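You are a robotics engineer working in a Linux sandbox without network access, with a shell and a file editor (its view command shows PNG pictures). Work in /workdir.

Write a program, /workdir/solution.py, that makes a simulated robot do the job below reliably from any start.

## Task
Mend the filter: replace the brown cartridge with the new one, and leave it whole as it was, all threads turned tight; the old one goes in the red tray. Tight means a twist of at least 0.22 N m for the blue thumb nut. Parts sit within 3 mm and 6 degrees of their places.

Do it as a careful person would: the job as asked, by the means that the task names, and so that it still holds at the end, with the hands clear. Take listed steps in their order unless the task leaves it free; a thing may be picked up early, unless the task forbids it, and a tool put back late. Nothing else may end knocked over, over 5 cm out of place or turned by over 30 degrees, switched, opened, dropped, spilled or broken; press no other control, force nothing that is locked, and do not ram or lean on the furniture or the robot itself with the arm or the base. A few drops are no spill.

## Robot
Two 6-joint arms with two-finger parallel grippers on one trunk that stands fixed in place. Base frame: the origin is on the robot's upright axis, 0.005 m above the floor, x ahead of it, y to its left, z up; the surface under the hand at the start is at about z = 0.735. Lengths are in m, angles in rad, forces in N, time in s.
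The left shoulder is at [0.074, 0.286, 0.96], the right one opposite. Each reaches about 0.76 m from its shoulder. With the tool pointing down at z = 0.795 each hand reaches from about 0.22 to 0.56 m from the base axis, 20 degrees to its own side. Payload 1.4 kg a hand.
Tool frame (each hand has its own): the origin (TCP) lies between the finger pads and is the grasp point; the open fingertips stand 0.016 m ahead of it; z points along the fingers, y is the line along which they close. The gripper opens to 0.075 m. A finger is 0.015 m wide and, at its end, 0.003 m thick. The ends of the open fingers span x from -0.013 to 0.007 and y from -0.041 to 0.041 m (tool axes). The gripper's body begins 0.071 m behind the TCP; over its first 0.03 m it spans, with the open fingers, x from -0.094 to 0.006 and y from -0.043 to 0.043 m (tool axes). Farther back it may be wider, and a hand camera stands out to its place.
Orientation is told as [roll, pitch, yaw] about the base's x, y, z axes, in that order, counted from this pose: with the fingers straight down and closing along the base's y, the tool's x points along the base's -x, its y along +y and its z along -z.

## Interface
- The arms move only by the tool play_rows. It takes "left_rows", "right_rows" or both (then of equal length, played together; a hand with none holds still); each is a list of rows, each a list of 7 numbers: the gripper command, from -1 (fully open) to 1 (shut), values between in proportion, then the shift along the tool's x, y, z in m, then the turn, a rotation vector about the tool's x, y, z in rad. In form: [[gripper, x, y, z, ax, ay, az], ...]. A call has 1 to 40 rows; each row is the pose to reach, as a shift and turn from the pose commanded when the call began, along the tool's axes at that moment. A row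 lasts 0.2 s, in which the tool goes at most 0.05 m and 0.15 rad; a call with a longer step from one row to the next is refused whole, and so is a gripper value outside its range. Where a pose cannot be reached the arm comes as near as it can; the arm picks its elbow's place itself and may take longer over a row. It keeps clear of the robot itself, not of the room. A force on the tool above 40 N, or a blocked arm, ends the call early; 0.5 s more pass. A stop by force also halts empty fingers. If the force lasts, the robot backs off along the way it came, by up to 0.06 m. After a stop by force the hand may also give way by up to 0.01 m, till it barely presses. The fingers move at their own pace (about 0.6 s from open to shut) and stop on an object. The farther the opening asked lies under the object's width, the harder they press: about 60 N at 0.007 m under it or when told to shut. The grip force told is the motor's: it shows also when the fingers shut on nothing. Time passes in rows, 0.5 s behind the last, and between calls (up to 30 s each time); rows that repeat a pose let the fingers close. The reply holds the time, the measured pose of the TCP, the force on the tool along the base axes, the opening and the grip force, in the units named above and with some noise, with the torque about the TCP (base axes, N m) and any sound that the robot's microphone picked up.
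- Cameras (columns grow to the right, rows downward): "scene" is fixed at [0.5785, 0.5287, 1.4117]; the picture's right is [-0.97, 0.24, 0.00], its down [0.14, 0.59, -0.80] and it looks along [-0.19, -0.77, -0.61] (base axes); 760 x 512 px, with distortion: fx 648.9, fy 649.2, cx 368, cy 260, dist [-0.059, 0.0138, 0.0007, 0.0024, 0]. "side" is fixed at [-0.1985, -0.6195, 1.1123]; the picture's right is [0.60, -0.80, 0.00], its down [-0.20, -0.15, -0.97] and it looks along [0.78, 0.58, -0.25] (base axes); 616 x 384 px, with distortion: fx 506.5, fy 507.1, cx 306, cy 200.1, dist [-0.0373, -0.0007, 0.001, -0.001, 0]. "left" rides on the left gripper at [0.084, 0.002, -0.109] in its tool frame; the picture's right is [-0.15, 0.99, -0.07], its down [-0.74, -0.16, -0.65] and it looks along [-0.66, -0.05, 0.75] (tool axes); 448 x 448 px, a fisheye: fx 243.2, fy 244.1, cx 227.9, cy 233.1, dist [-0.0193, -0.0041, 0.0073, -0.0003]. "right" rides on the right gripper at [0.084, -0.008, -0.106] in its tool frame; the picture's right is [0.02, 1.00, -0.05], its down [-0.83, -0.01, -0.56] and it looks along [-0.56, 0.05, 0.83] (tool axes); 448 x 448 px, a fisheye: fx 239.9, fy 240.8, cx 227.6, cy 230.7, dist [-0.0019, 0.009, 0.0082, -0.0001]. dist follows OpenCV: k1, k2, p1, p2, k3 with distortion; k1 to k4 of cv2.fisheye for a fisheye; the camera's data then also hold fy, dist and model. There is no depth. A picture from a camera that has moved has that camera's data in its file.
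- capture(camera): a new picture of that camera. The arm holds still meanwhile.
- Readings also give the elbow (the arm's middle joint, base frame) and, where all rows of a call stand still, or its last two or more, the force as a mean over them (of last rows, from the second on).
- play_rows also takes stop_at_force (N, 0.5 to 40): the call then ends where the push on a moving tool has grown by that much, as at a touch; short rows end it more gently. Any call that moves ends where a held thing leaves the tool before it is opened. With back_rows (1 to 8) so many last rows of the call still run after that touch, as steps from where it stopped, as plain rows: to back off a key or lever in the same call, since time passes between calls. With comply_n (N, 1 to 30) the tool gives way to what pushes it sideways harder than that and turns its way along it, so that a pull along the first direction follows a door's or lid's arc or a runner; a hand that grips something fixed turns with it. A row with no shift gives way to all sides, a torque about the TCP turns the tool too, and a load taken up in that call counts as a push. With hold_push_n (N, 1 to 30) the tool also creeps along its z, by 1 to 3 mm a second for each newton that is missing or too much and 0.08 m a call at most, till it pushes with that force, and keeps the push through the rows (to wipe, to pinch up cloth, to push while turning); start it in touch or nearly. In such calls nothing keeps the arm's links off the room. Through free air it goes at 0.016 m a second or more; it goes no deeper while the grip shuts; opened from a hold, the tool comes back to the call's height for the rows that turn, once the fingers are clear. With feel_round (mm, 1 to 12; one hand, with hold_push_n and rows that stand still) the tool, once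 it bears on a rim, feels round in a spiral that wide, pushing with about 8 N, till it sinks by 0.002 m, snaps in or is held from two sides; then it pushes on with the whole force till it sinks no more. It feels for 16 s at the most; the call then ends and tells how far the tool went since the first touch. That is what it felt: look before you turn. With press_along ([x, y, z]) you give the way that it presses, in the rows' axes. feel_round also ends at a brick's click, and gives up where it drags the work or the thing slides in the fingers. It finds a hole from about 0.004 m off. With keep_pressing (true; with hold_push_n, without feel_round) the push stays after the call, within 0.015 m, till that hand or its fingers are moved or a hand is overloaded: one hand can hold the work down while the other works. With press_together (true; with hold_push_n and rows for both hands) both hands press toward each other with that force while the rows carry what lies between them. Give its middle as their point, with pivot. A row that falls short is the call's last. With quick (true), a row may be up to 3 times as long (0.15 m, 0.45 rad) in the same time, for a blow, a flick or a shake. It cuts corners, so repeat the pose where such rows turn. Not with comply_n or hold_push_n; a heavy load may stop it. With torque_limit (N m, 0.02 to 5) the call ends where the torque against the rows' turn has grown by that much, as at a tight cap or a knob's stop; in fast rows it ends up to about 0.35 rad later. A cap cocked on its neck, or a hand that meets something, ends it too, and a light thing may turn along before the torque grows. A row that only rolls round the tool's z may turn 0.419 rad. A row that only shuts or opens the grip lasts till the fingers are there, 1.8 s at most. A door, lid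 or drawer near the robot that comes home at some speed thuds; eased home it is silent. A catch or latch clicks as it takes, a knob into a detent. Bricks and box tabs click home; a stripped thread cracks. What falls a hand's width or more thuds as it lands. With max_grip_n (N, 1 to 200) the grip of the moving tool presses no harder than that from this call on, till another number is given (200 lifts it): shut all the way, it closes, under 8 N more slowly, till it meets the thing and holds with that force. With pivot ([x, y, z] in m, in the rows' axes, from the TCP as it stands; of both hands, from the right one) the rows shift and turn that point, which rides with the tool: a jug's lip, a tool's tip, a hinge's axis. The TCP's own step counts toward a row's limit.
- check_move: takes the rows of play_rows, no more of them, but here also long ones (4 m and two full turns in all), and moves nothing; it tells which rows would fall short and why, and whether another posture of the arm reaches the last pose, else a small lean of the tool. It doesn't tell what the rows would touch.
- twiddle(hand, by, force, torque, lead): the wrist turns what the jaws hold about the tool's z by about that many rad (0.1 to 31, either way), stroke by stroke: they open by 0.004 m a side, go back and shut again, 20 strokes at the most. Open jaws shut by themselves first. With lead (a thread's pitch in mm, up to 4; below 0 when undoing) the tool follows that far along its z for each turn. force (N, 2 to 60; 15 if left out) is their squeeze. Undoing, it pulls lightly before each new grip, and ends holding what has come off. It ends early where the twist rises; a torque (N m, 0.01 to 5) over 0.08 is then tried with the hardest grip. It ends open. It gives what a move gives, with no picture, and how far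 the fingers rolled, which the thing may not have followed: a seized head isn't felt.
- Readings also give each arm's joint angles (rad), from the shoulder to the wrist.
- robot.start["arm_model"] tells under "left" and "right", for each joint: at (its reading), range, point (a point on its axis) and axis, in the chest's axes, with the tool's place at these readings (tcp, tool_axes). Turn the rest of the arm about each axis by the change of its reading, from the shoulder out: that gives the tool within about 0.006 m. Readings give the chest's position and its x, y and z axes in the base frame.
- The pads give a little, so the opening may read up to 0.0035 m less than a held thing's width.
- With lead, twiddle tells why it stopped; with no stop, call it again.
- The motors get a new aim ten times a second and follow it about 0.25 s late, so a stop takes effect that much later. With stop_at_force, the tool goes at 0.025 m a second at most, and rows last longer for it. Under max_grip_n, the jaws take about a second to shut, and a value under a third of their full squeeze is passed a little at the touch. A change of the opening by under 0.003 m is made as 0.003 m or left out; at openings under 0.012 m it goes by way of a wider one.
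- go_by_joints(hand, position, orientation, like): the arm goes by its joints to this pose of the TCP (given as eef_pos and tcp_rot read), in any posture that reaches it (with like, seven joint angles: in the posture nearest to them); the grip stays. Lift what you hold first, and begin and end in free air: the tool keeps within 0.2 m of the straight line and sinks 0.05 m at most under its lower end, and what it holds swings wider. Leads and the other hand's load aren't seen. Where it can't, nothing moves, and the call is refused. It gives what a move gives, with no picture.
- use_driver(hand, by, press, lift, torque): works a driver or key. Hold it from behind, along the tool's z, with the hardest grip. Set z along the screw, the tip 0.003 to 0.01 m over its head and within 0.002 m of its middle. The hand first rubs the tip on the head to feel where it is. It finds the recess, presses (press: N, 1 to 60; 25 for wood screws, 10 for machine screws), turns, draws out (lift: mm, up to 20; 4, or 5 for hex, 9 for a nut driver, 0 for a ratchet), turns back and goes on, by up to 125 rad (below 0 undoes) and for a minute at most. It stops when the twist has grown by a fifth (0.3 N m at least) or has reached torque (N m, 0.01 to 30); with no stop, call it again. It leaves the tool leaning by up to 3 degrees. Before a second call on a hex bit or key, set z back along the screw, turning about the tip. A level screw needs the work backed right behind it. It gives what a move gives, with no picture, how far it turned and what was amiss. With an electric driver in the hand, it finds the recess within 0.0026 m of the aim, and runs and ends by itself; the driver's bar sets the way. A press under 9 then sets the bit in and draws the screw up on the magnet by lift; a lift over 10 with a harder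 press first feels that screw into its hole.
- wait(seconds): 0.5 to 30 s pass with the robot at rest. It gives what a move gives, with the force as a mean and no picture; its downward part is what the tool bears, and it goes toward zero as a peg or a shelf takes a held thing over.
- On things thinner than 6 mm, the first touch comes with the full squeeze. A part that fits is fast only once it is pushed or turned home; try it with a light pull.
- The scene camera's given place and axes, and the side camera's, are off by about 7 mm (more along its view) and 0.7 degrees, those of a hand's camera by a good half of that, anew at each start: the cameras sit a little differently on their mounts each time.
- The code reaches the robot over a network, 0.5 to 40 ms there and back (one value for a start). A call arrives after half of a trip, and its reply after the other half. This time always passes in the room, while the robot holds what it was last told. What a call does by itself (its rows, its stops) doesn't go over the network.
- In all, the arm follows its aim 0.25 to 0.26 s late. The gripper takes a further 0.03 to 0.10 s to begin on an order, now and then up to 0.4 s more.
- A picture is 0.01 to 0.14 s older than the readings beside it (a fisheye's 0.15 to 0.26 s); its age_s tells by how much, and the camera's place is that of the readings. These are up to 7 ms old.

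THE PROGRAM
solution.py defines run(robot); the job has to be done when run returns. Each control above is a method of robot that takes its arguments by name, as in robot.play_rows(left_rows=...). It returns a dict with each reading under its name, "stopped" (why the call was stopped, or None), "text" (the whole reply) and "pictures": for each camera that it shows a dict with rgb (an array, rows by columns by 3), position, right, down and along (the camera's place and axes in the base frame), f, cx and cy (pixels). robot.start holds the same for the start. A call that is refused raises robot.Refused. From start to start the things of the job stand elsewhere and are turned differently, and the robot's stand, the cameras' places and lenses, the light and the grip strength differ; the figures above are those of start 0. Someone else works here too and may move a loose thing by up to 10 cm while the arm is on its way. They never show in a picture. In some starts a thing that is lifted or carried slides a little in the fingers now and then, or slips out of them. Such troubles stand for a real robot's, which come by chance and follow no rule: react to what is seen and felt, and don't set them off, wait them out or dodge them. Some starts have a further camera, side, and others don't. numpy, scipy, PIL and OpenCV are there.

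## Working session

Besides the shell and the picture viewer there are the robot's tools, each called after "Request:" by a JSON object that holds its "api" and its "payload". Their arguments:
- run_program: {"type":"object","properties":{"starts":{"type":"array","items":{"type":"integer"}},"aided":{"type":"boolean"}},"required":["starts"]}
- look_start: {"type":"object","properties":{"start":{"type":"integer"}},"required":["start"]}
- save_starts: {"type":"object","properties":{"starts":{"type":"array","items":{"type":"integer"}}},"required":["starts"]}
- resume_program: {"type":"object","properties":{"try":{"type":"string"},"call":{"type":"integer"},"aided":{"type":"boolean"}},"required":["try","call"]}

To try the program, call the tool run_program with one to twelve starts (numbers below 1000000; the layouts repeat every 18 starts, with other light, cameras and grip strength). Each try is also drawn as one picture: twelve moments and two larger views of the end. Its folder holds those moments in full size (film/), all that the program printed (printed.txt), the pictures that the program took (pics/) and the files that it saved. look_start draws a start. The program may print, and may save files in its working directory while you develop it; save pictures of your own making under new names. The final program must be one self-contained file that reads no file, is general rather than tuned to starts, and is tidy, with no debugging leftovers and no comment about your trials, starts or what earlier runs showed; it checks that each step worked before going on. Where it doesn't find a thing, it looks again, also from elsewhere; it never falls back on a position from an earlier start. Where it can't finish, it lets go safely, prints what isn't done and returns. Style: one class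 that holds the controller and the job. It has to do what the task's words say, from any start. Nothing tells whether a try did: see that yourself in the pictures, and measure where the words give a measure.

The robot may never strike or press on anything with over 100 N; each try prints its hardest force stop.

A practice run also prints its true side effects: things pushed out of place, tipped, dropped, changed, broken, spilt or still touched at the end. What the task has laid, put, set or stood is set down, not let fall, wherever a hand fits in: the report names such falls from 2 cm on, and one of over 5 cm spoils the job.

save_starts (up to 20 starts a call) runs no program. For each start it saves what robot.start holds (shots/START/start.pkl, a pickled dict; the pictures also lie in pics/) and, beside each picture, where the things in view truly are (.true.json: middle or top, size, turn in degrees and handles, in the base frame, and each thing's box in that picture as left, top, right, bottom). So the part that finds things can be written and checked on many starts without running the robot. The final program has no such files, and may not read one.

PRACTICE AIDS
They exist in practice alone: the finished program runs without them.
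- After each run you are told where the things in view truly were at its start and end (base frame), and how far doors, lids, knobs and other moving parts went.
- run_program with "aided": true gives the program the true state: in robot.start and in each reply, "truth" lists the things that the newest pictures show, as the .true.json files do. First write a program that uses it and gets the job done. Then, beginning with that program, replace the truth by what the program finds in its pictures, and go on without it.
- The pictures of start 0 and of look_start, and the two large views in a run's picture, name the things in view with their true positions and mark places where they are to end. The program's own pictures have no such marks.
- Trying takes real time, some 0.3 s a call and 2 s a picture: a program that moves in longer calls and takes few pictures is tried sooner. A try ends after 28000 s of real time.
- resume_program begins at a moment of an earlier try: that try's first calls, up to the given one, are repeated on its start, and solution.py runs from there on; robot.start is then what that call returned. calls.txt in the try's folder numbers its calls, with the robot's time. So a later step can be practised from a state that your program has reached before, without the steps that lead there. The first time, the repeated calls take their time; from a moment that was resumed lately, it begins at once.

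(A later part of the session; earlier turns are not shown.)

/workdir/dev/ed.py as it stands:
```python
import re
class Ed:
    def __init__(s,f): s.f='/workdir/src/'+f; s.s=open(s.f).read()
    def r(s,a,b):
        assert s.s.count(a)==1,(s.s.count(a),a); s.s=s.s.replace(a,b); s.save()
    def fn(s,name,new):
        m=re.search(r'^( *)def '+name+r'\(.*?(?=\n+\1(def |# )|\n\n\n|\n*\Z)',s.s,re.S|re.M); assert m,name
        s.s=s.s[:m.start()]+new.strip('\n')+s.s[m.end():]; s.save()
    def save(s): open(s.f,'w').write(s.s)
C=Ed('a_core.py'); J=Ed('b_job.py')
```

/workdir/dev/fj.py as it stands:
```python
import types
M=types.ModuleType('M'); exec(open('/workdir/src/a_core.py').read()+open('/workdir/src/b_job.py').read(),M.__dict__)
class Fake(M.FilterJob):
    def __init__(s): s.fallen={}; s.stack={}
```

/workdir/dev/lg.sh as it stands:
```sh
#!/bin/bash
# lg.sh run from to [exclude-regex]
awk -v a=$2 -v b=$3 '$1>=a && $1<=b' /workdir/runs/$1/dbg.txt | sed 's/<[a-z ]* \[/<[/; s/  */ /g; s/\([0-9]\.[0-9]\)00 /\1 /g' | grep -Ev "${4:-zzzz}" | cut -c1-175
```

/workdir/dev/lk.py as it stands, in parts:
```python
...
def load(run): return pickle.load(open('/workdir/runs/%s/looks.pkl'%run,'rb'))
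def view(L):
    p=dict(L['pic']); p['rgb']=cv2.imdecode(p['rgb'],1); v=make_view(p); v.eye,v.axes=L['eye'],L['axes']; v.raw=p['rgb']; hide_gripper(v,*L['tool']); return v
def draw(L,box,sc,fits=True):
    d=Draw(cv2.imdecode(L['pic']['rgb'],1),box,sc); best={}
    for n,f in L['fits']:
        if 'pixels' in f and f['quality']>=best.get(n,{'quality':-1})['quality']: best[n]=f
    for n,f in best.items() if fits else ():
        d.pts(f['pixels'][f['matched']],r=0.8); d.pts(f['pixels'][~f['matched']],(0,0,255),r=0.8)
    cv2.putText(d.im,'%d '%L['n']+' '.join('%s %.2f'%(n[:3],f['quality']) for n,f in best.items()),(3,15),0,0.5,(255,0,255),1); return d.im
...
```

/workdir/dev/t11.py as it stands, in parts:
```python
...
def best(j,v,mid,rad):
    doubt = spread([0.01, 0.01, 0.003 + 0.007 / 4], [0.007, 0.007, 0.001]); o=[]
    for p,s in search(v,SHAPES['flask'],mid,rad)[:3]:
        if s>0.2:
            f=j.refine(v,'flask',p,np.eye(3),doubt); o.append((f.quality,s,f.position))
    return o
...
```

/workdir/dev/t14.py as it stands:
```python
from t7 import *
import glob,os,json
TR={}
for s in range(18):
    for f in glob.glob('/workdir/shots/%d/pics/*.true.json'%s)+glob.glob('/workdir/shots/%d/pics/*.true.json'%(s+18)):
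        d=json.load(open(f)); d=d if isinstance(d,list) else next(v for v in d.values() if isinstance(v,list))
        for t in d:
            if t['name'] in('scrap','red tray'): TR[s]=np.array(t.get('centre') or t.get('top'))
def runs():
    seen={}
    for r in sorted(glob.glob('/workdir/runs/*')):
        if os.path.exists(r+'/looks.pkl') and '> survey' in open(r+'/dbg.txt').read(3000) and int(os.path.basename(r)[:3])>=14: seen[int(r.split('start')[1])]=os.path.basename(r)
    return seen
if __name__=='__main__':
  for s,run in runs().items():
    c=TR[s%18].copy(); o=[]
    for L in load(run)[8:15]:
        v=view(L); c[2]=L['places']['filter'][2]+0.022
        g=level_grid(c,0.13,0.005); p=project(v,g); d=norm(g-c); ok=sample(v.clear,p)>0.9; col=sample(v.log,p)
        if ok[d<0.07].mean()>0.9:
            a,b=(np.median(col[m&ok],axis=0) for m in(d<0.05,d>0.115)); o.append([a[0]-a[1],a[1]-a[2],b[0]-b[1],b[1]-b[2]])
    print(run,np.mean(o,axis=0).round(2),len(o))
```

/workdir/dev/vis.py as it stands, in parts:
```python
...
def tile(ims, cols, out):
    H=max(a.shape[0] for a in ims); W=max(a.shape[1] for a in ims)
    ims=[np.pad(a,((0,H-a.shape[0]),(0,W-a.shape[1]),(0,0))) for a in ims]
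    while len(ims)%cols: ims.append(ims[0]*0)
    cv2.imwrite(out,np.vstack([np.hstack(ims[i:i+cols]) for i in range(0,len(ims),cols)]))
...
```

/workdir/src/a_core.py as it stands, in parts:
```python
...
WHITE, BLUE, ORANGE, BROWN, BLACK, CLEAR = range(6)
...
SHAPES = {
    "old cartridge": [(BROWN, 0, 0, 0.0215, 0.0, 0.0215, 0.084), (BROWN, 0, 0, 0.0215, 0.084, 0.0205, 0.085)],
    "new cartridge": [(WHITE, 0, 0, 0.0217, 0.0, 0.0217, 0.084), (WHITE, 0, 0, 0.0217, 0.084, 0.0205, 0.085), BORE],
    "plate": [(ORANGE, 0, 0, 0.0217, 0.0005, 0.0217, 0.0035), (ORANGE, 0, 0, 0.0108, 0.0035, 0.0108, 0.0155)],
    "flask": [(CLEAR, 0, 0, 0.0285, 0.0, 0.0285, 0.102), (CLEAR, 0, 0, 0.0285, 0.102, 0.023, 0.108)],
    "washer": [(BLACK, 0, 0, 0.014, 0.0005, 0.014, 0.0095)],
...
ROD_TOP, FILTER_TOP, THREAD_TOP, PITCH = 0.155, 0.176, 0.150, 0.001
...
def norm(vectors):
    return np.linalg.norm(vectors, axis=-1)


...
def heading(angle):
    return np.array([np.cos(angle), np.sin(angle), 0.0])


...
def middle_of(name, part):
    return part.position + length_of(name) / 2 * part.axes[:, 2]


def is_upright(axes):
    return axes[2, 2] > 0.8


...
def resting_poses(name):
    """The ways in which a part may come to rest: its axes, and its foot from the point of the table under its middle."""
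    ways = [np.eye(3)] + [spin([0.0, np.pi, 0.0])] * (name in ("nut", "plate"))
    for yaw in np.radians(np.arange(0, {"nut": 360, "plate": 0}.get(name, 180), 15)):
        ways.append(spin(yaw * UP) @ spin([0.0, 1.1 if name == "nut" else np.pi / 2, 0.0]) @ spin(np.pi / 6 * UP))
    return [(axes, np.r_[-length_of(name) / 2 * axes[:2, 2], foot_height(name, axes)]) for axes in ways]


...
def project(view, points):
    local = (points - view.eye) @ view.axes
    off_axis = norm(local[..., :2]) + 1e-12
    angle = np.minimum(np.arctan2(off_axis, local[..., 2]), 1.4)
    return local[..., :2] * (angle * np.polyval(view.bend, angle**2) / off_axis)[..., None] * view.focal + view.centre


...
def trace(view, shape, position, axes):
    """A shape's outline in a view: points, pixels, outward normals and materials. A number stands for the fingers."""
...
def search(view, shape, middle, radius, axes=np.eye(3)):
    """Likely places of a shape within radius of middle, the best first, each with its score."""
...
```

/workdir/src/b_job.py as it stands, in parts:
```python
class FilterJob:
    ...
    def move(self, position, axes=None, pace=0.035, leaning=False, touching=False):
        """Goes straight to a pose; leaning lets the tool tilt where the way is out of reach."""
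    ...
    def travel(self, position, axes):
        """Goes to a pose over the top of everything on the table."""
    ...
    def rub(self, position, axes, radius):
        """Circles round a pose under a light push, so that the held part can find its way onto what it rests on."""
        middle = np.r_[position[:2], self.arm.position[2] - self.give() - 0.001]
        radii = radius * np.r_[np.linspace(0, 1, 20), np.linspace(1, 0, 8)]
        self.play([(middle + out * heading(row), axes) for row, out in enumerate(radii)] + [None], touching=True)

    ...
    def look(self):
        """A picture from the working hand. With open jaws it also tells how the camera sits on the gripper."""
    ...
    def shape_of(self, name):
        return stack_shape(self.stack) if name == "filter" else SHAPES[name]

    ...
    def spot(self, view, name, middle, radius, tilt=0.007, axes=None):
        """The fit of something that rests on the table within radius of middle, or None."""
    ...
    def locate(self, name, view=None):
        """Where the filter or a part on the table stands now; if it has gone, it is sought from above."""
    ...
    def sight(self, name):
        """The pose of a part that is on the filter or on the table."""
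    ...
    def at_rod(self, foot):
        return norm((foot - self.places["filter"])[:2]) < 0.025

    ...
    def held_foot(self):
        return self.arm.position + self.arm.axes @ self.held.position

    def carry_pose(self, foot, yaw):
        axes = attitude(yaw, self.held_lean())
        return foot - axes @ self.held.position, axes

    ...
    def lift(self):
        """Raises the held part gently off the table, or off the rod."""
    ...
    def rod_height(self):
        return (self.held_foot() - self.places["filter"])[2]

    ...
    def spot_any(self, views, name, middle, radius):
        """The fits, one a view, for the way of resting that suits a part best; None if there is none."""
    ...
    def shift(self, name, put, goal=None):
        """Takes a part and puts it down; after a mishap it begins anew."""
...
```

View /workdir/pics/o.png

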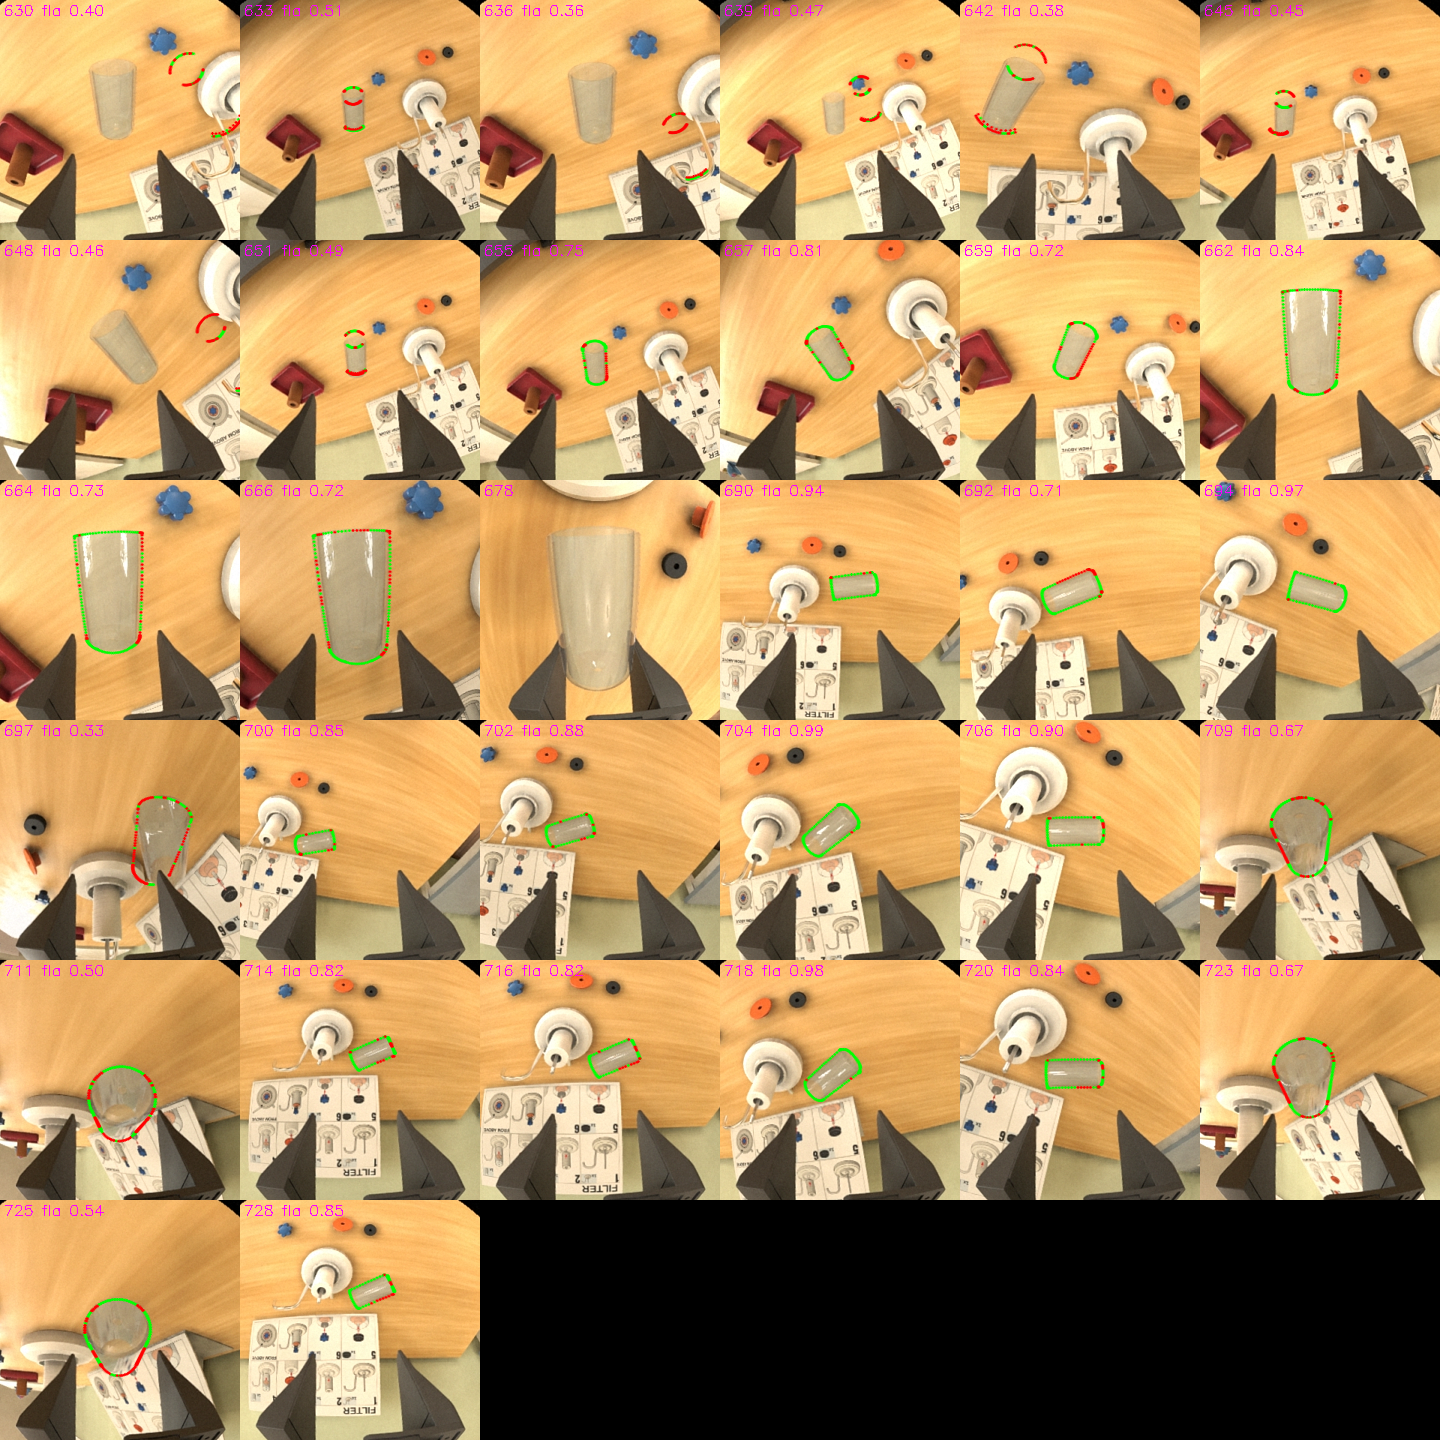

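```bash
cd /workdir && PYTHONPATH=dev python3 - <<'E'
from ed import *
C.r('''def align(view, shape''','''def hide_shape(view, shape, position, axes):
    """Marks the pixels that show this shape as not to be measured."""
    hull = cv2.convexHull(trace(view, shape, position, axes)[1].round().astype(np.int32))
    cv2.fillConvexPoly(view.clear, hull, 0)
    cv2.polylines(view.clear, [hull], True, 0, 5)


def align(view, shape''')
J.r('''            _, pixels, _, _ = trace(view, SHAPES[self.held.name], self.held_foot(), self.arm.axes @ self.held.axes)
            hull = cv2.convexHull(pixels.round().astype(np.int32))
            cv2.fillConvexPoly(view.clear, hull, 0)
            cv2.polylines(view.clear, [hull], True, 0, 5)
''','''            hide_shape(view, SHAPES[self.held.name], self.held_foot(), self.arm.axes @ self.held.axes)
''')
C.r('''    normals = 1.7 * normals[:, None].astype(np.float32)
''','''    soft = shape is SHAPES["flask"] and not is_upright(axes)
    normals = (SOFT if soft else 1.7) * normals[:, None].astype(np.float32)
''')
J.r('''        choices = []
        for axes, foot in resting_poses(name):
''','''        for view, other in product(views, ("filter", "new cartridge")):
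            if name == "flask" and other in self.places:
                hide_shape(view, self.shape_of(other), self.places[other], np.eye(3))
        choices = []
        for axes, foot in resting_poses(name):
''')
E
cd dev; cat > t25.py <<'E'
from t14 import *
from fj import Fake,M
import re
np.set_printoptions(suppress=True,precision=2,linewidth=170)
CASES=[('026_start120',(261,263,265,267,271,273,277,279),(0.460,0.157)),('026_start115',(633,655,657,659),(0.482,0.163)),('026_start115',(702,704,706),(0.549,0.485))]
for run,ns,c in CASES:
  Ls=[L for L in load(run) if L['n'] in ns]
  for L in Ls:
    o=[]
    for M.SOFT in (1.7,3,4):
        job=Fake(); job.places=L['places']; job.stack=L['stack']; z=L['places']['filter'][2]
        t=job.spot_any([view(L)],'flask',np.r_[c,z],0.025)
        v=view(L)
        hide=M.project(v,np.array([np.r_[c,z+0.028]+0.06*heading(a) for a in range(12)])); cv2.fillConvexPoly(v.clear,cv2.convexHull(hide.astype(np.int32)),0)
        f=job.spot_any([v],'flask',np.r_[c,z],0.24)
        o.append((t and '%.2f+%.2f %s'%(t[0].score,t[0].quality,((middle_of('flask',t[0])[:2]-c)*1000).round()),f and '%.2f'%f[0].merit))
    print(run[-3:],L['n'],*o)
E
time python3 t25.py; grep -l "seek flask" ../runs/*/dbg.txt
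```

```text
120 261 (None, None) ('0.70+0.53 [ 3. -8.]', '1.24') ('0.85+0.53 [ 3. -8.]', '1.39')
120 263 (None, '1.16') ('0.62+0.54 [  4. -10.]', '1.24') ('0.75+0.62 [ 2. -5.]', '1.33')
120 265 (None, None) (None, None) ('0.73+0.46 [31. -8.]', None)
120 267 (None, None) (None, None) ('0.91+0.30 [ 22. -10.]', '1.21')
120 271 ('0.58+0.74 [-2.  3.]', '1.30') ('0.82+0.74 [-2.  4.]', '1.57') ('0.89+0.73 [-2.  4.]', '1.65')
120 273 (None, '1.06') ('0.67+0.52 [1. 1.]', '1.18') ('0.80+0.52 [1. 1.]', '1.38')
120 277 (None, '1.20') ('0.78+0.48 [-3. -7.]', '1.36') ('0.87+0.48 [-3. -7.]', '1.47')
120 279 (None, None) (None, '1.17') ('0.81+0.63 [ 2. -3.]', '1.32')
115 633 ('0.94+0.71 [ 2. -1.]', '1.66') ('1.00+0.71 [ 2. -1.]', '1.74') ('1.00+0.70 [ 1. -4.]', '1.81')
115 655 ('0.86+0.74 [3. 0.]', '1.65') ('0.94+0.76 [3. 0.]', '1.74') ('0.97+0.76 [3. 0.]', '1.79')
115 657 ('0.81+0.80 [-0. -4.]', '1.66') ('0.93+0.80 [-0. -4.]', '1.77') ('0.97+0.80 [-0. -4.]', '1.80')
115 659 ('0.79+0.72 [-1.  2.]', '1.48') ('0.90+0.72 [-1.  2.]', '1.62') ('0.95+0.72 [-1.  2.]', '1.70')
115 702 ('0.94+0.87 [ 2. -0.]', '1.70') ('0.96+0.88 [ 2. -0.]', '1.77') ('0.95+0.87 [ 2. -0.]', '1.75')
115 704 ('0.93+0.99 [ 0. -4.]', '1.64') ('0.94+0.99 [ 0. -4.]', '1.68') ('0.94+0.99 [-0. -4.]', '1.74')
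115 706 ('0.98+0.91 [-0.  2.]', '1.77') ('1.00+0.88 [-0.  2.]', '1.82') ('0.99+0.87 [0. 2.]', '1.86')
../runs/019_start17/dbg.txt
../runs/020_start17/dbg.txt
../runs/021_start31/dbg.txt
../runs/022_start28/dbg.txt
../runs/022_start36/dbg.txt
../runs/025_start108/dbg.txt
../runs/026_start115/dbg.txt
../runs/026_start120/dbg.txt
real	2m7.683s
user	2m13.716s
sys	0m6.405s
```

```bash
cd /workdir/dev; sed -i "s/f and '%.2f'%f\[0\].merit/f and '%.2f %s'%(f[0].merit,((middle_of('flask',f[0])[:2]-c)*1000).round())/; s/(1.7,3,4)/(4,)/" t25.py; time python3 t25.py
```

```text
120 261 ('0.85+0.53 [ 3. -8.]', '1.39 [-1. -2.]')
120 263 ('0.75+0.62 [ 2. -5.]', '1.33 [ 2. -4.]')
120 265 ('0.73+0.46 [31. -8.]', None)
120 267 ('0.91+0.30 [ 22. -10.]', '1.21 [-4. -5.]')
120 271 ('0.89+0.73 [-2.  4.]', '1.65 [-2.  3.]')
120 273 ('0.80+0.52 [1. 1.]', '1.38 [-0.  1.]')
120 277 ('0.87+0.48 [-3. -7.]', '1.47 [-1. -4.]')
120 279 ('0.81+0.63 [ 2. -3.]', '1.32 [-2. -2.]')
115 633 ('1.00+0.70 [ 1. -4.]', '1.81 [ 2. -1.]')
115 655 ('0.97+0.76 [3. 0.]', '1.79 [1. 1.]')
115 657 ('0.97+0.80 [-0. -4.]', '1.80 [-1. -4.]')
115 659 ('0.95+0.72 [-1.  2.]', '1.70 [-1.  2.]')
115 702 ('0.95+0.87 [ 2. -0.]', '1.75 [ 0. -0.]')
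115 704 ('0.94+0.99 [-0. -4.]', '1.74 [ 1. -4.]')
115 706 ('0.99+0.87 [0. 2.]', '1.86 [-0.  1.]')
real	0m32.049s
user	0m35.344s
sys	0m1.468s
```

```bash
cd /workdir/dev; cat > t26.py <<'E'
from t14 import *
from fj import Fake,M
M.SOFT=4
ims=[]
for run,n,c in(('026_start115',655,(0.482,0.163)),('026_start120',265,(0.460,0.157)),('026_start120',267,(0.460,0.157)),('026_start120',261,(0.460,0.157))):
    L=[L for L in load(run) if L['n']==n][0]; v=view(L); z=L['places']['filter'][2]
    if n==655: h=M.project(v,np.array([np.r_[c,z+0.028]+0.06*heading(a) for a in range(12)])); cv2.fillConvexPoly(v.clear,cv2.convexHull(h.astype(np.int32)),0)
    job=Fake(); job.places=L['places']; job.stack=L['stack']
    f=job.spot_any([v],'flask',np.r_[c,z],0.025); print(f and (f[0].score,f[0].quality,len(f[0].pixels)))
    im=cv2.imdecode(L['pic']['rgb'],1); L['pic']['rgb']=cv2.imencode('.png',(im*(0.6+0.4*v.clear[...,None])).astype(np.uint8))[1]
    L['fits']=[('flask',vars(f[0]))] if f else []
    p=project(v,np.r_[c,z][None])[0].astype(int); ims.append(draw(L,(p[0]-60,p[1]-60,p[0]+60,p[1]+90),3))
tile(ims,4,'/workdir/pics/o.png')
E
python3 t26.py
```

```text
(np.float64(0.9625794432633362), np.float64(0.8307692307692308), 65)
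(np.float64(0.7309336403309302), np.float64(0.45918367346938777), 98)
(np.float64(0.9134288838842399), np.float64(0.2987012987012987), 77)
(np.float64(0.8455528959993229), np.float64(0.5294117647058824), 85)
```

View /workdir/pics/o.png

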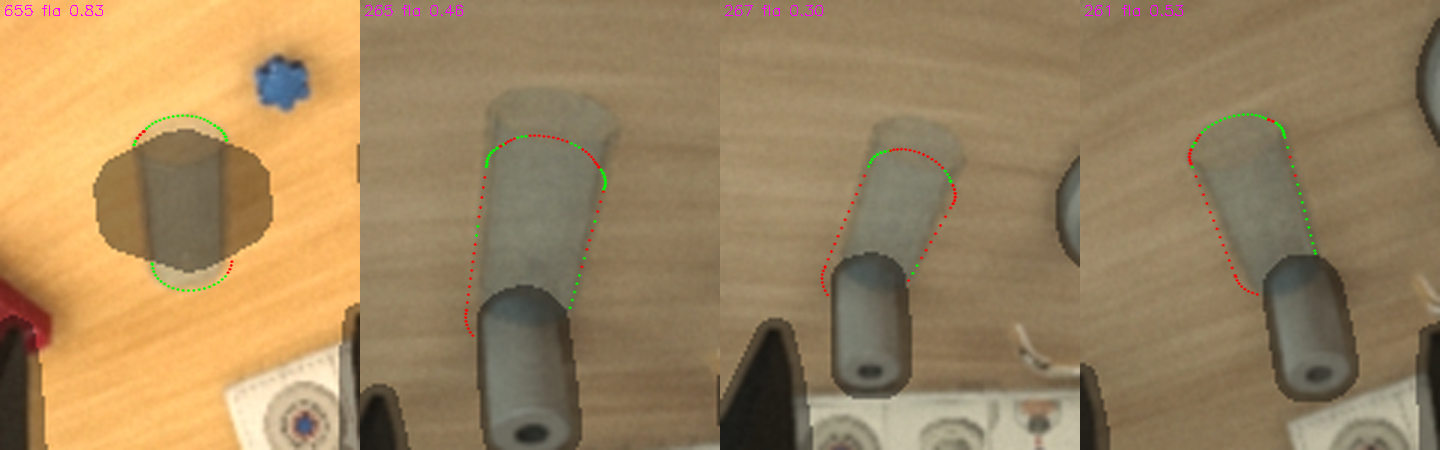

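```bash
cd /workdir && PYTHONPATH=dev python3 - <<'E'
from ed import *
C.r('''    soft = shape is SHAPES["flask"] and not is_upright(axes)
    normals = (SOFT if soft else 1.7) * normals[:, None].astype(np.float32)
''','''    soft_edged = shape is SHAPES["flask"] and not is_upright(axes)
    normals = (4.0 if soft_edged else 1.7) * normals[:, None].astype(np.float32)
''')
C.r("for index, (_, x, y, low_r, low_z, top_r, top_z) in enumerate(shape):","for index, (material, x, y, low_r, low_z, top_r, top_z) in enumerate(shape):")
C.r("steps = int((top_z - low_z) / pixel / 4)","steps = int((top_z - low_z) / pixel / (1.5 if material == CLEAR else 4))")
J.r('''                foot, axes = fits[-1].position, fits[-1].axes
''','''                best = max(fits, key=lambda fit: fit.merit)
                foot, axes = best.position, best.axes
''')
E
cd dev; sed -i 's/0.06\*heading/0.085*heading/' t25.py; python3 t25.py; ls x*.py; tail -n 12 x7.py x8.py 2>/dev/null
```

```text
120 261 ('0.88+0.56 [ 6. -8.]', None)
120 263 ('0.80+0.54 [  5. -11.]', None)
120 265 ('0.77+0.51 [ 9. -2.]', None)
120 267 ('0.93+0.31 [26. -8.]', None)
120 271 ('0.90+0.72 [-2.  4.]', None)
120 273 ('0.84+0.46 [ 7. -7.]', '1.06 [236. 107.]')
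120 277 ('0.90+0.56 [  1. -11.]', None)
120 279 ('0.86+0.52 [  7. -10.]', None)
115 633 ('1.00+0.68 [ 2. -4.]', '1.54 [224. 129.]')
115 655 ('0.98+0.65 [4. 1.]', '1.46 [ 103. -210.]')
115 657 ('0.98+0.80 [ 0. -5.]', '1.28 [  88. -227.]')
115 659 ('0.97+0.65 [-0.  2.]', '1.05 [-53.  98.]')
115 702 ('0.97+0.91 [ 3. -0.]', '1.40 [171.  36.]')
115 704 ('0.96+0.97 [-0. -4.]', None)
115 706 ('0.99+0.87 [-0.  2.]', '1.54 [168.  51.]')
x1.py
x2.py
x3.py
x4.py
x5.py
x6.py
x7.py
==> x7.py <==

def _main(job):
    R,N=_RN
    S=_pk.load(open('/workdir/runs/%s/states.pkl'%R,'rb')); _resume(job,R,max(k for k in S if k<=N)); _S.n=N
    job.stack['nut']=SEAT['nut']; job.arm.slack=np.zeros(6)
    job.run_down(*job.stroke_range()); job.move(job.arm.position+0.04*UP,leaning=True); job.sight('nut')
```

```bash
cd /workdir && dev/lg.sh 026_start116 300 342 'spot |> set_jaws|> best_grip|seat_of' | cut -c1-130 | head -60; python3 dev/lk.py 026_start116 5 1.2 110,110,340,340 305:324
```

```text
300 371 .play 2 [494.9 -26.4 824.5] w 60.7 F [-0.9, 1.0, -0.1] Mz 0.020
301 373 .play 7 [494.3 -25.7 852.2] w 60.7 F [-1.5, 0.8, -0.4] Mz 0.030
302 375 .play 6 [494.0 -25.2 938.8] w 60.7 F [2.8, -1.6, 0.8] Mz -0.040
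302 375 > find_tray
303 375 < find_tray [499.4 -30.0 739.9]
303 375 > shift new cartridge . [434.1 292.8 769.4]
303 375 > take new cartridge [434.1 292.8 769.4]
303 375 < best_grip (0.796 -0.054 0.785)
304 376 .play 4 [494.8 -25.5 960.3] w 60.7 F [-1.2, 0.3, 0.0] Mz -0.020
305 379 .play 12 [697.0 265.9 959.6] w 60.7 F [0.6, -0.3, 1.0] Mz -0.010
306 381 .play 6 [687.9 264.5 852.1] w 60.7 F [2.0, -0.9, 0.3] Mz 0.010
306 381 > close_on new cartridge -0.054 0.785 (0.022 0.008 0.000)
307 381 sight new cartridge p=[697.1 262.5 746.9] q=0.699 s=0.438 tilt[-0.2 -0.2] 
308 382 .play 4 [690.1 262.9 841.9] w 60.7 F [1.3, 0.4, 1.0] Mz -0.020
309 382 sight new cartridge p=[695.8 260.9 744.8] q=0.652 s=0.373 tilt[-0.5 0.2] 
310 384 .play 4 [690.0 262.4 832.0] w 60.7 F [0.6, -0.2, 1.4] Mz -0.010
312 386 .play 7 [692.5 261.2 950.9] w 60.7 F [-0.7, 0.6, -0.3] Mz -0.040
313 388 .play 7 [568.9 268.8 1031.5] w 60.7 F [-0.2, 0.0, -1.0] Mz 0.030
314 388 sight new cartridge p=[699.8 264.4 741.7] q=0.854 s=0.820 tilt[-0.2 -0.0] 
314 388 < close_on False
314 388 < best_grip (0.796 -0.056 0.785)
315 391 .play 7 [694.1 264.2 961.3] w 60.7 F [-4.2, 0.5, -0.8] Mz 0.030
316 392 .play 6 [694.1 263.8 861.9] w 60.7 F [-4.2, 0.0, 1.4] Mz -0.010
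316 392 > close_on new cartridge -0.056 0.785 (0.022 0.008 0.000)
317 392 sight new cartridge p=[696.8 263.1 746.9] q=0.768 s=0.501 tilt[-0.5 -0.0] 
318 394 .play 5 [690.9 263.8 843.0] w 60.7 F [-1.9, 0.7, 0.8] Mz -0.020
319 394 sight new cartridge p=[697.1 263.4 747.1] q=0.564 s=0.520 tilt[-0.4 -0.2] 
320 395 .play 4 [692.5 264.3 836.0] w 60.7 F [-0.3, 0.1, 0.3] Mz 0.020
322 398 .play 9 [692.5 264.9 939.4] w 60.7 F [-2.4, 0.3, -1.0] Mz 0.000
323 400 .play 8 [570.0 270.5 1053.3] w 60.7 F [4.6, -0.5, 1.0] Mz 0.010
324 400 sight new cartridge p=[697.2 262.5 738.9] q=0.908 s=0.842 tilt[-0.1 -0.1] 
324 400 < close_on False
324 400 < best_grip (0.802 0.465 0.785)
325 404 .play 11 [693.3 260.4 957.5] w 60.7 F [-3.8, 1.2, -0.9] Mz -0.030
326 405 .play 6 [693.1 259.7 864.5] w 60.7 F [-3.1, 1.2, -1.4] Mz 0.030
326 405 > close_on new cartridge 0.465 0.785 (0.022 0.008 0.000)
327 405 sight new cartridge p=[696.2 262.7 746.9] q=0.763 s=0.519 tilt[-0.7 0.1] 
328 407 .play 5 [691.2 260.8 840.3] w 60.7 F [-0.9, 0.3, 0.0] Mz 0.000
329 407 sight new cartridge p=[696.5 263.5 747.2] q=0.662 s=0.604 tilt[-0.8 0.3] 
330 408 .play 4 [690.9 261.1 829.0] w 60.7 F [0.4, -0.7, 0.1] Mz -0.010
332 411 .play 7 [692.1 260.4 945.4] w 60.7 F [4.2, -1.4, 0.6] Mz -0.020
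333 414 .play 11 [568.7 270.5 1053.6] w 60.7 F [-2.5, -0.5, -1.7] Mz 0.060
334 414 sight new cartridge p=[701.3 265.0 743.0] q=0.924 s=0.843 tilt[-0.2 0.0] 
334 414 < close_on False
334 414 < best_grip (0.834 -0.404 0.785)
335 416 .play 8 [696.3 267.8 956.8] w 60.7 F [-3.1, -0.9, -0.4] Mz -0.020
336 418 .play 6 [696.7 266.4 868.9] w 60.7 F [-3.0, 0.2, 0.4] Mz 0.000
336 418 > close_on new cartridge -0.404 0.785 (0.022 0.008 0.000)
337 418 sight new cartridge p=[696.1 262.1 745.6] q=0.711 s=0.701 tilt[-0.6 0.0] 
338 420 .play 5 [688.9 265.6 832.4] w 60.7 F [3.3, -0.8, -1.1] Mz -0.050
340 422 .play 7 [687.5 264.2 951.2] w 60.7 F [0.5, 0.5, -0.2] Mz -0.030
341 424 .play 9 [571.0 270.6 1048.9] w 60.7 F [-1.6, 1.1, -1.7] Mz -0.030
342 424 sight new cartridge p=[699.5 262.2 742.0] q=0.895 s=0.843 tilt[-0.2 -0.1] 
342 424 < close_on False
342 424 ! take RuntimeError('the new cartridge could not be gripped')
342 424 > recover new cartridge
```

View /workdir/pics/o.png

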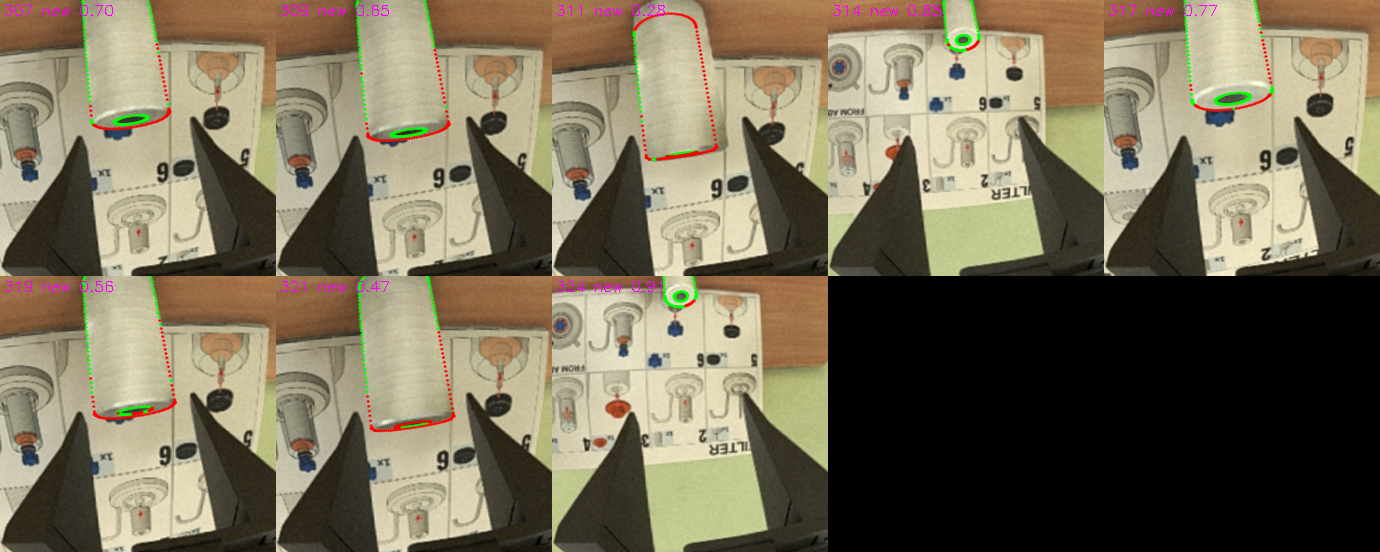

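```bash
cd /workdir && PYTHONPATH=dev python3 - <<'E'
from ed import *
J.r('''            if height > 0.01 or name not in self.fallen:
                part = self.sight(name)
''','''            if name in self.stack:
                part = self.sight(name)
            elif part is None:
                pose, part = (arm.position, arm.axes), self.locate(name)
                if norm(arm.position - pose[0]) > 0.03:
                    self.travel(*pose)
            elif height > 0.01 or name not in self.fallen:
                part = self.spot(self.look(), name, part.position, 0.02) or part
''')
J.r('''        """The pose of a part that is on the filter or on the table."""
        if name not in self.stack:
            return self.locate(name)
''','''        """The pose of a part that is on the filter, and how far it rises above its place."""
''')
J.r('''        base = self.locate("filter", view)
        return self.carry_pose(''','''        if self.is_threaded():
            known = SimpleNamespace(position=self.places["filter"], axes=np.eye(3))
            base = self.spot(view, "filter", known.position, 0.02) or known
            self.places["filter"] = base.position
        else:
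            base = self.locate("filter", view)
        return self.carry_pose(''')
J.r('''    def mount(self):''','''    def is_threaded(self):
        """Whether the hand holds a part that is round the rod."""
        return bool(self.held) and self.at_rod(self.held_foot()) and self.rod_height() < ROD_TOP

    def mount(self):''')
J.r("            self.move(position, axes, pace=0.015)\n","            self.move(position, axes, pace=0.015, touching=self.is_threaded())\n")
J.r('''                    self.rub(*pose, radius)
            self.lift()
''','''                    self.rub(*pose, radius)
            if name == "flask" and self.rod_height() < seat + 0.014:
                return
            self.lift()
''')
E
python3 - <<'E'
import re,numpy as np
for r in ('026_start113','026_start117'):
    last=None; ctx=''
    for l in open('/workdir/runs/%s/dbg.txt'%r):
        m=re.search(r'> (shift.*?\.|unscrew|run_down|tighten|thread_on|screw_on)',l)
        if m: ctx=m[1]
        m=re.search(r'^(\d+).*spot filter p=\[(.*?)\]',l)
        if m and int(m[1])>28:
            p=np.array(m[2].split(),float)
            if last is None or np.linalg.norm((p-last)[:2])>5.5: print(r,m[1],ctx,p); last=p
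E
dev/lg.sh 026_start127 172 190 'spot |seat_of' | cut -c1-150; dev/lg.sh 026_start129 372 409 'spot |seat_of|\.play [13-9]|over_rod|set_jaws' | cut -c1-110;  dev/lg.sh 026_start128 372 397 'spot |seat_of|\.play [13-9]|over_rod|set_jaws' | cut -c1-110
```

```text
026_start113 30 unscrew [575.5 251.9 720. ]
026_start113 39 unscrew [575.6 257.8 720.1]
026_start113 54 unscrew [574.  252.1 721.1]
026_start113 78 unscrew [575.5 257.6 719.8]
026_start113 106 unscrew [573.8 250.8 720. ]
026_start113 227 shift washer . [575.7 256.5 719.2]
026_start113 664 thread_on [568.9 254.8 724.7]
026_start113 699 run_down [572.7 259.  720.8]
026_start113 985 tighten [573.2 268.3 720. ]
026_start117 30 unscrew [447.6 132.7 737.6]
026_start117 874 tighten [431.1 118.2 735.8]
172 220 .play 11 [324.0 77.2 944.1] w 44.4 F [-0.4, -0.3, -1.2] Mz 0.020
173 223 .play 11 [364.0 217.2 946.0] w 44.4 F [1.6, 0.2, 0.6] Mz 0.000
174 224 .play 4 [362.9 218.4 933.0] w 44.4 F [0.2, 0.2, 0.4] Mz 0.000
174 224 > close_on washer -0.266 0.087 (0.022 0.008 0.000)
175 224 sight washer p=[367.3 220.0 864.9] q=1.0 r=-0.001 tilt[0.1 -0.0] 
176 226 .play 5 [365.6 221.1 906.5] w 44.4 F [0.4, -0.8, 0.0] Mz 0.020
177 226 sight washer p=[366.6 219.8 865.6] q=1.0 r=-0.0 tilt[0.1 0.0] 
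178 227 .play 4 [365.2 220.2 893.7] w 44.4 F [0.0, -0.3, 1.7] Mz 0.030
179 227 sight washer p=[366.2 218.7 865.6] q=1.0 r=-0.0 tilt[0.1 -0.0] 
180 229 .play 4 [363.1 219.8 886.1] w 44.4 F [-0.5, 0.8, 2.2] Mz -0.050
181 229 sight washer p=[365.6 218.0 866.0] q=1.0 r=-0.0 tilt[-0.0 0.0] 
182 230 .play 4 [363.0 219.3 886.1] w 44.4 F [0.9, -0.4, 2.7] Mz 0.000
183 230 sight washer p=[365.6 217.9 866.3] q=1.0 r=-0.0 tilt[-0.0 -0.0] 
183 230 > set_jaws 0.0 25
184 232 STOPPED stopped in row 1 (left hand): the force on the tool passed its limit at 40 N (the readings are from after the stop); the commanded pos
184 232 .play 2 [364.4 218.8 887.2] w 26.8 F [1.3, -0.5, 0.2] Mz -0.010
184 232 < close_on True
184 232 > lift
185 234 .play 7 [363.8 219.5 890.2] w 26.6 F [-0.8, 0.1, -1.2] Mz 0.020
186 236 .play 7 [363.1 218.8 916.7] w 26.6 F [0.4, 0.0, -0.5] Mz -0.010
187 236 watch washer [-0.6 -0.2 21.3] lean 5.933 
187 236 > park
187 236 > stand [429.1 79.2 732.4] -0.539
188 237 .play 4 [362.0 219.4 943.8] w 26.6 F [-0.5, 0.1, -0.5] Mz 0.000
189 239 .play 7 [426.3 79.5 951.0] w 26.2 F [-0.5, 0.5, 0.0] Mz 0.020
190 242 .play 11 [428.2 80.4 795.1] w 26.2 F [-0.2, -0.9, 1.6] Mz 0.050
373 444 < lower True
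374 444 > let_go
376 446 .play 2 [528.6 315.6 838.7] w 60.5 F [-0.2, -0.1, 0.4] Mz 0.010
378 448 sight new cartridge p=[530.4 313.4 750.2] q=0.773 r=-0.0 tilt[0.4 -0.0] 
378 448 > shift plate . [530.7 313.5 835.6]
378 448 > take plate [530.7 313.5 835.6]
378 448 > best_grip plate [462.3 130.2 722.9] [530.7 313.5 835.6] 0.000
378 448 < best_grip (0.055 -0.399 0.175)
381 454 > close_on plate -0.399 0.175 (0.022 0.008 0.000)
382 454 sight plate p=[384.7 157.8 723.0] q=1.0 s=1.0 tilt[0.0 0.1] 
382 454 < close_on False
382 454 > best_grip plate [384.7 157.8 723.0] [530.7 313.5 835.6] 0.000
382 454 < best_grip (0.682 0.634 0.524)
385 464 > close_on plate 0.634 0.524 (0.022 0.008 0.000)
386 464 sight plate p=[367.2 167.5 725.2] q=1.0 s=0.994 tilt[0.3 0.1] 
388 466 sight plate p=[366.9 166.3 725.3] q=1.0 s=1.0 tilt[0.2 -0.0] 
390 467 sight plate p=[366.4 166.4 726.1] q=0.981 s=0.995 tilt[-0.0 0.0] 
392 468 sight plate p=[366.9 167.1 726.6] q=0.989 s=0.995 tilt[-0.2 0.0] 
394 470 sight plate p=[370.3 165.1 726.5] q=0.946 s=0.983 tilt[0.0 -0.1] 
396 471 sight plate p=[371.0 164.3 726.6] q=0.946 s=0.995 tilt[0.0 -0.0] 
398 474 .play 2 [368.4 158.9 749.5] w 20.2 F [-0.9, 0.1, 2.3] Mz 0.030
398 474 < close_on True
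398 474 > lift
401 478 watch plate [5.6 -0.0 22.9] lean 29.113 
401 478 > mount
401 478 > thread_on 0.029 0.111
405 485 watch plate [7.7 0.0 29.3] lean 31.685 
407 486 watch plate [8.0 0.0 28.9] lean 32.403 
409 488 watch plate [7.7 0.0 29.0] lean 31.137 
409 488 ! thread_on RuntimeError('the plate has slid in the fingers')
409 488 ! mount RuntimeError('the plate has slid in the fingers')
409 488 > recover plate
409 488 > lift
374 442 < lower True
375 442 > let_go
377 444 .play 2 [434.1 369.2 830.9] w 60.0 F [-0.5, 0.4, -0.3] Mz -0.030
379 447 sight new cartridge p=[436.2 369.3 751.0] q=0.810 r=0.001 tilt[-0.1 0.1] 
379 447 > shift plate . [435.9 369.6 835.1]
379 447 > take plate [435.9 369.6 835.1]
379 447 > best_grip plate [344.6 155.1 723.0] [435.9 369.6 835.1] 0.000
379 447 < best_grip (0.033 -0.471 0.087)
382 454 > close_on plate -0.471 0.087 (0.022 0.008 0.000)
383 454 sight plate p=[257.0 105.0 723.4] q=1.0 s=1.0 tilt[0.1 -0.4] 
383 454 < close_on False
383 454 > best_grip plate [257.0 105.0 723.4] [435.9 369.6 835.1] 0.000
383 454 < best_grip (0.164 -1.304 0.087)
386 462 > close_on plate -1.304 0.087 (0.022 0.008 0.000)
387 462 sight plate p=[256.7 104.5 723.6] q=1.0 s=1.0 tilt[0.2 -0.3] 
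389 464 sight plate p=[257.2 105.3 723.8] q=1.0 s=1.0 tilt[0.3 -0.3] 
391 465 sight plate p=[257.2 105.8 724.5] q=1.0 s=1.0 tilt[0.3 -0.3] 
393 466 sight plate p=[257.2 105.1 724.3] q=1.0 s=0.983 tilt[0.3 -0.0] 
394 468 .play 2 [257.2 107.2 748.7] w 20.4 F [-1.0, 0.3, 2.1] Mz -0.010
394 468 < close_on True
394 468 > lift
397 472 watch plate [0.6 -0.2 23.7] lean 5.870 
397 472 > mount
397 472 > thread_on 0.183 0.111
```

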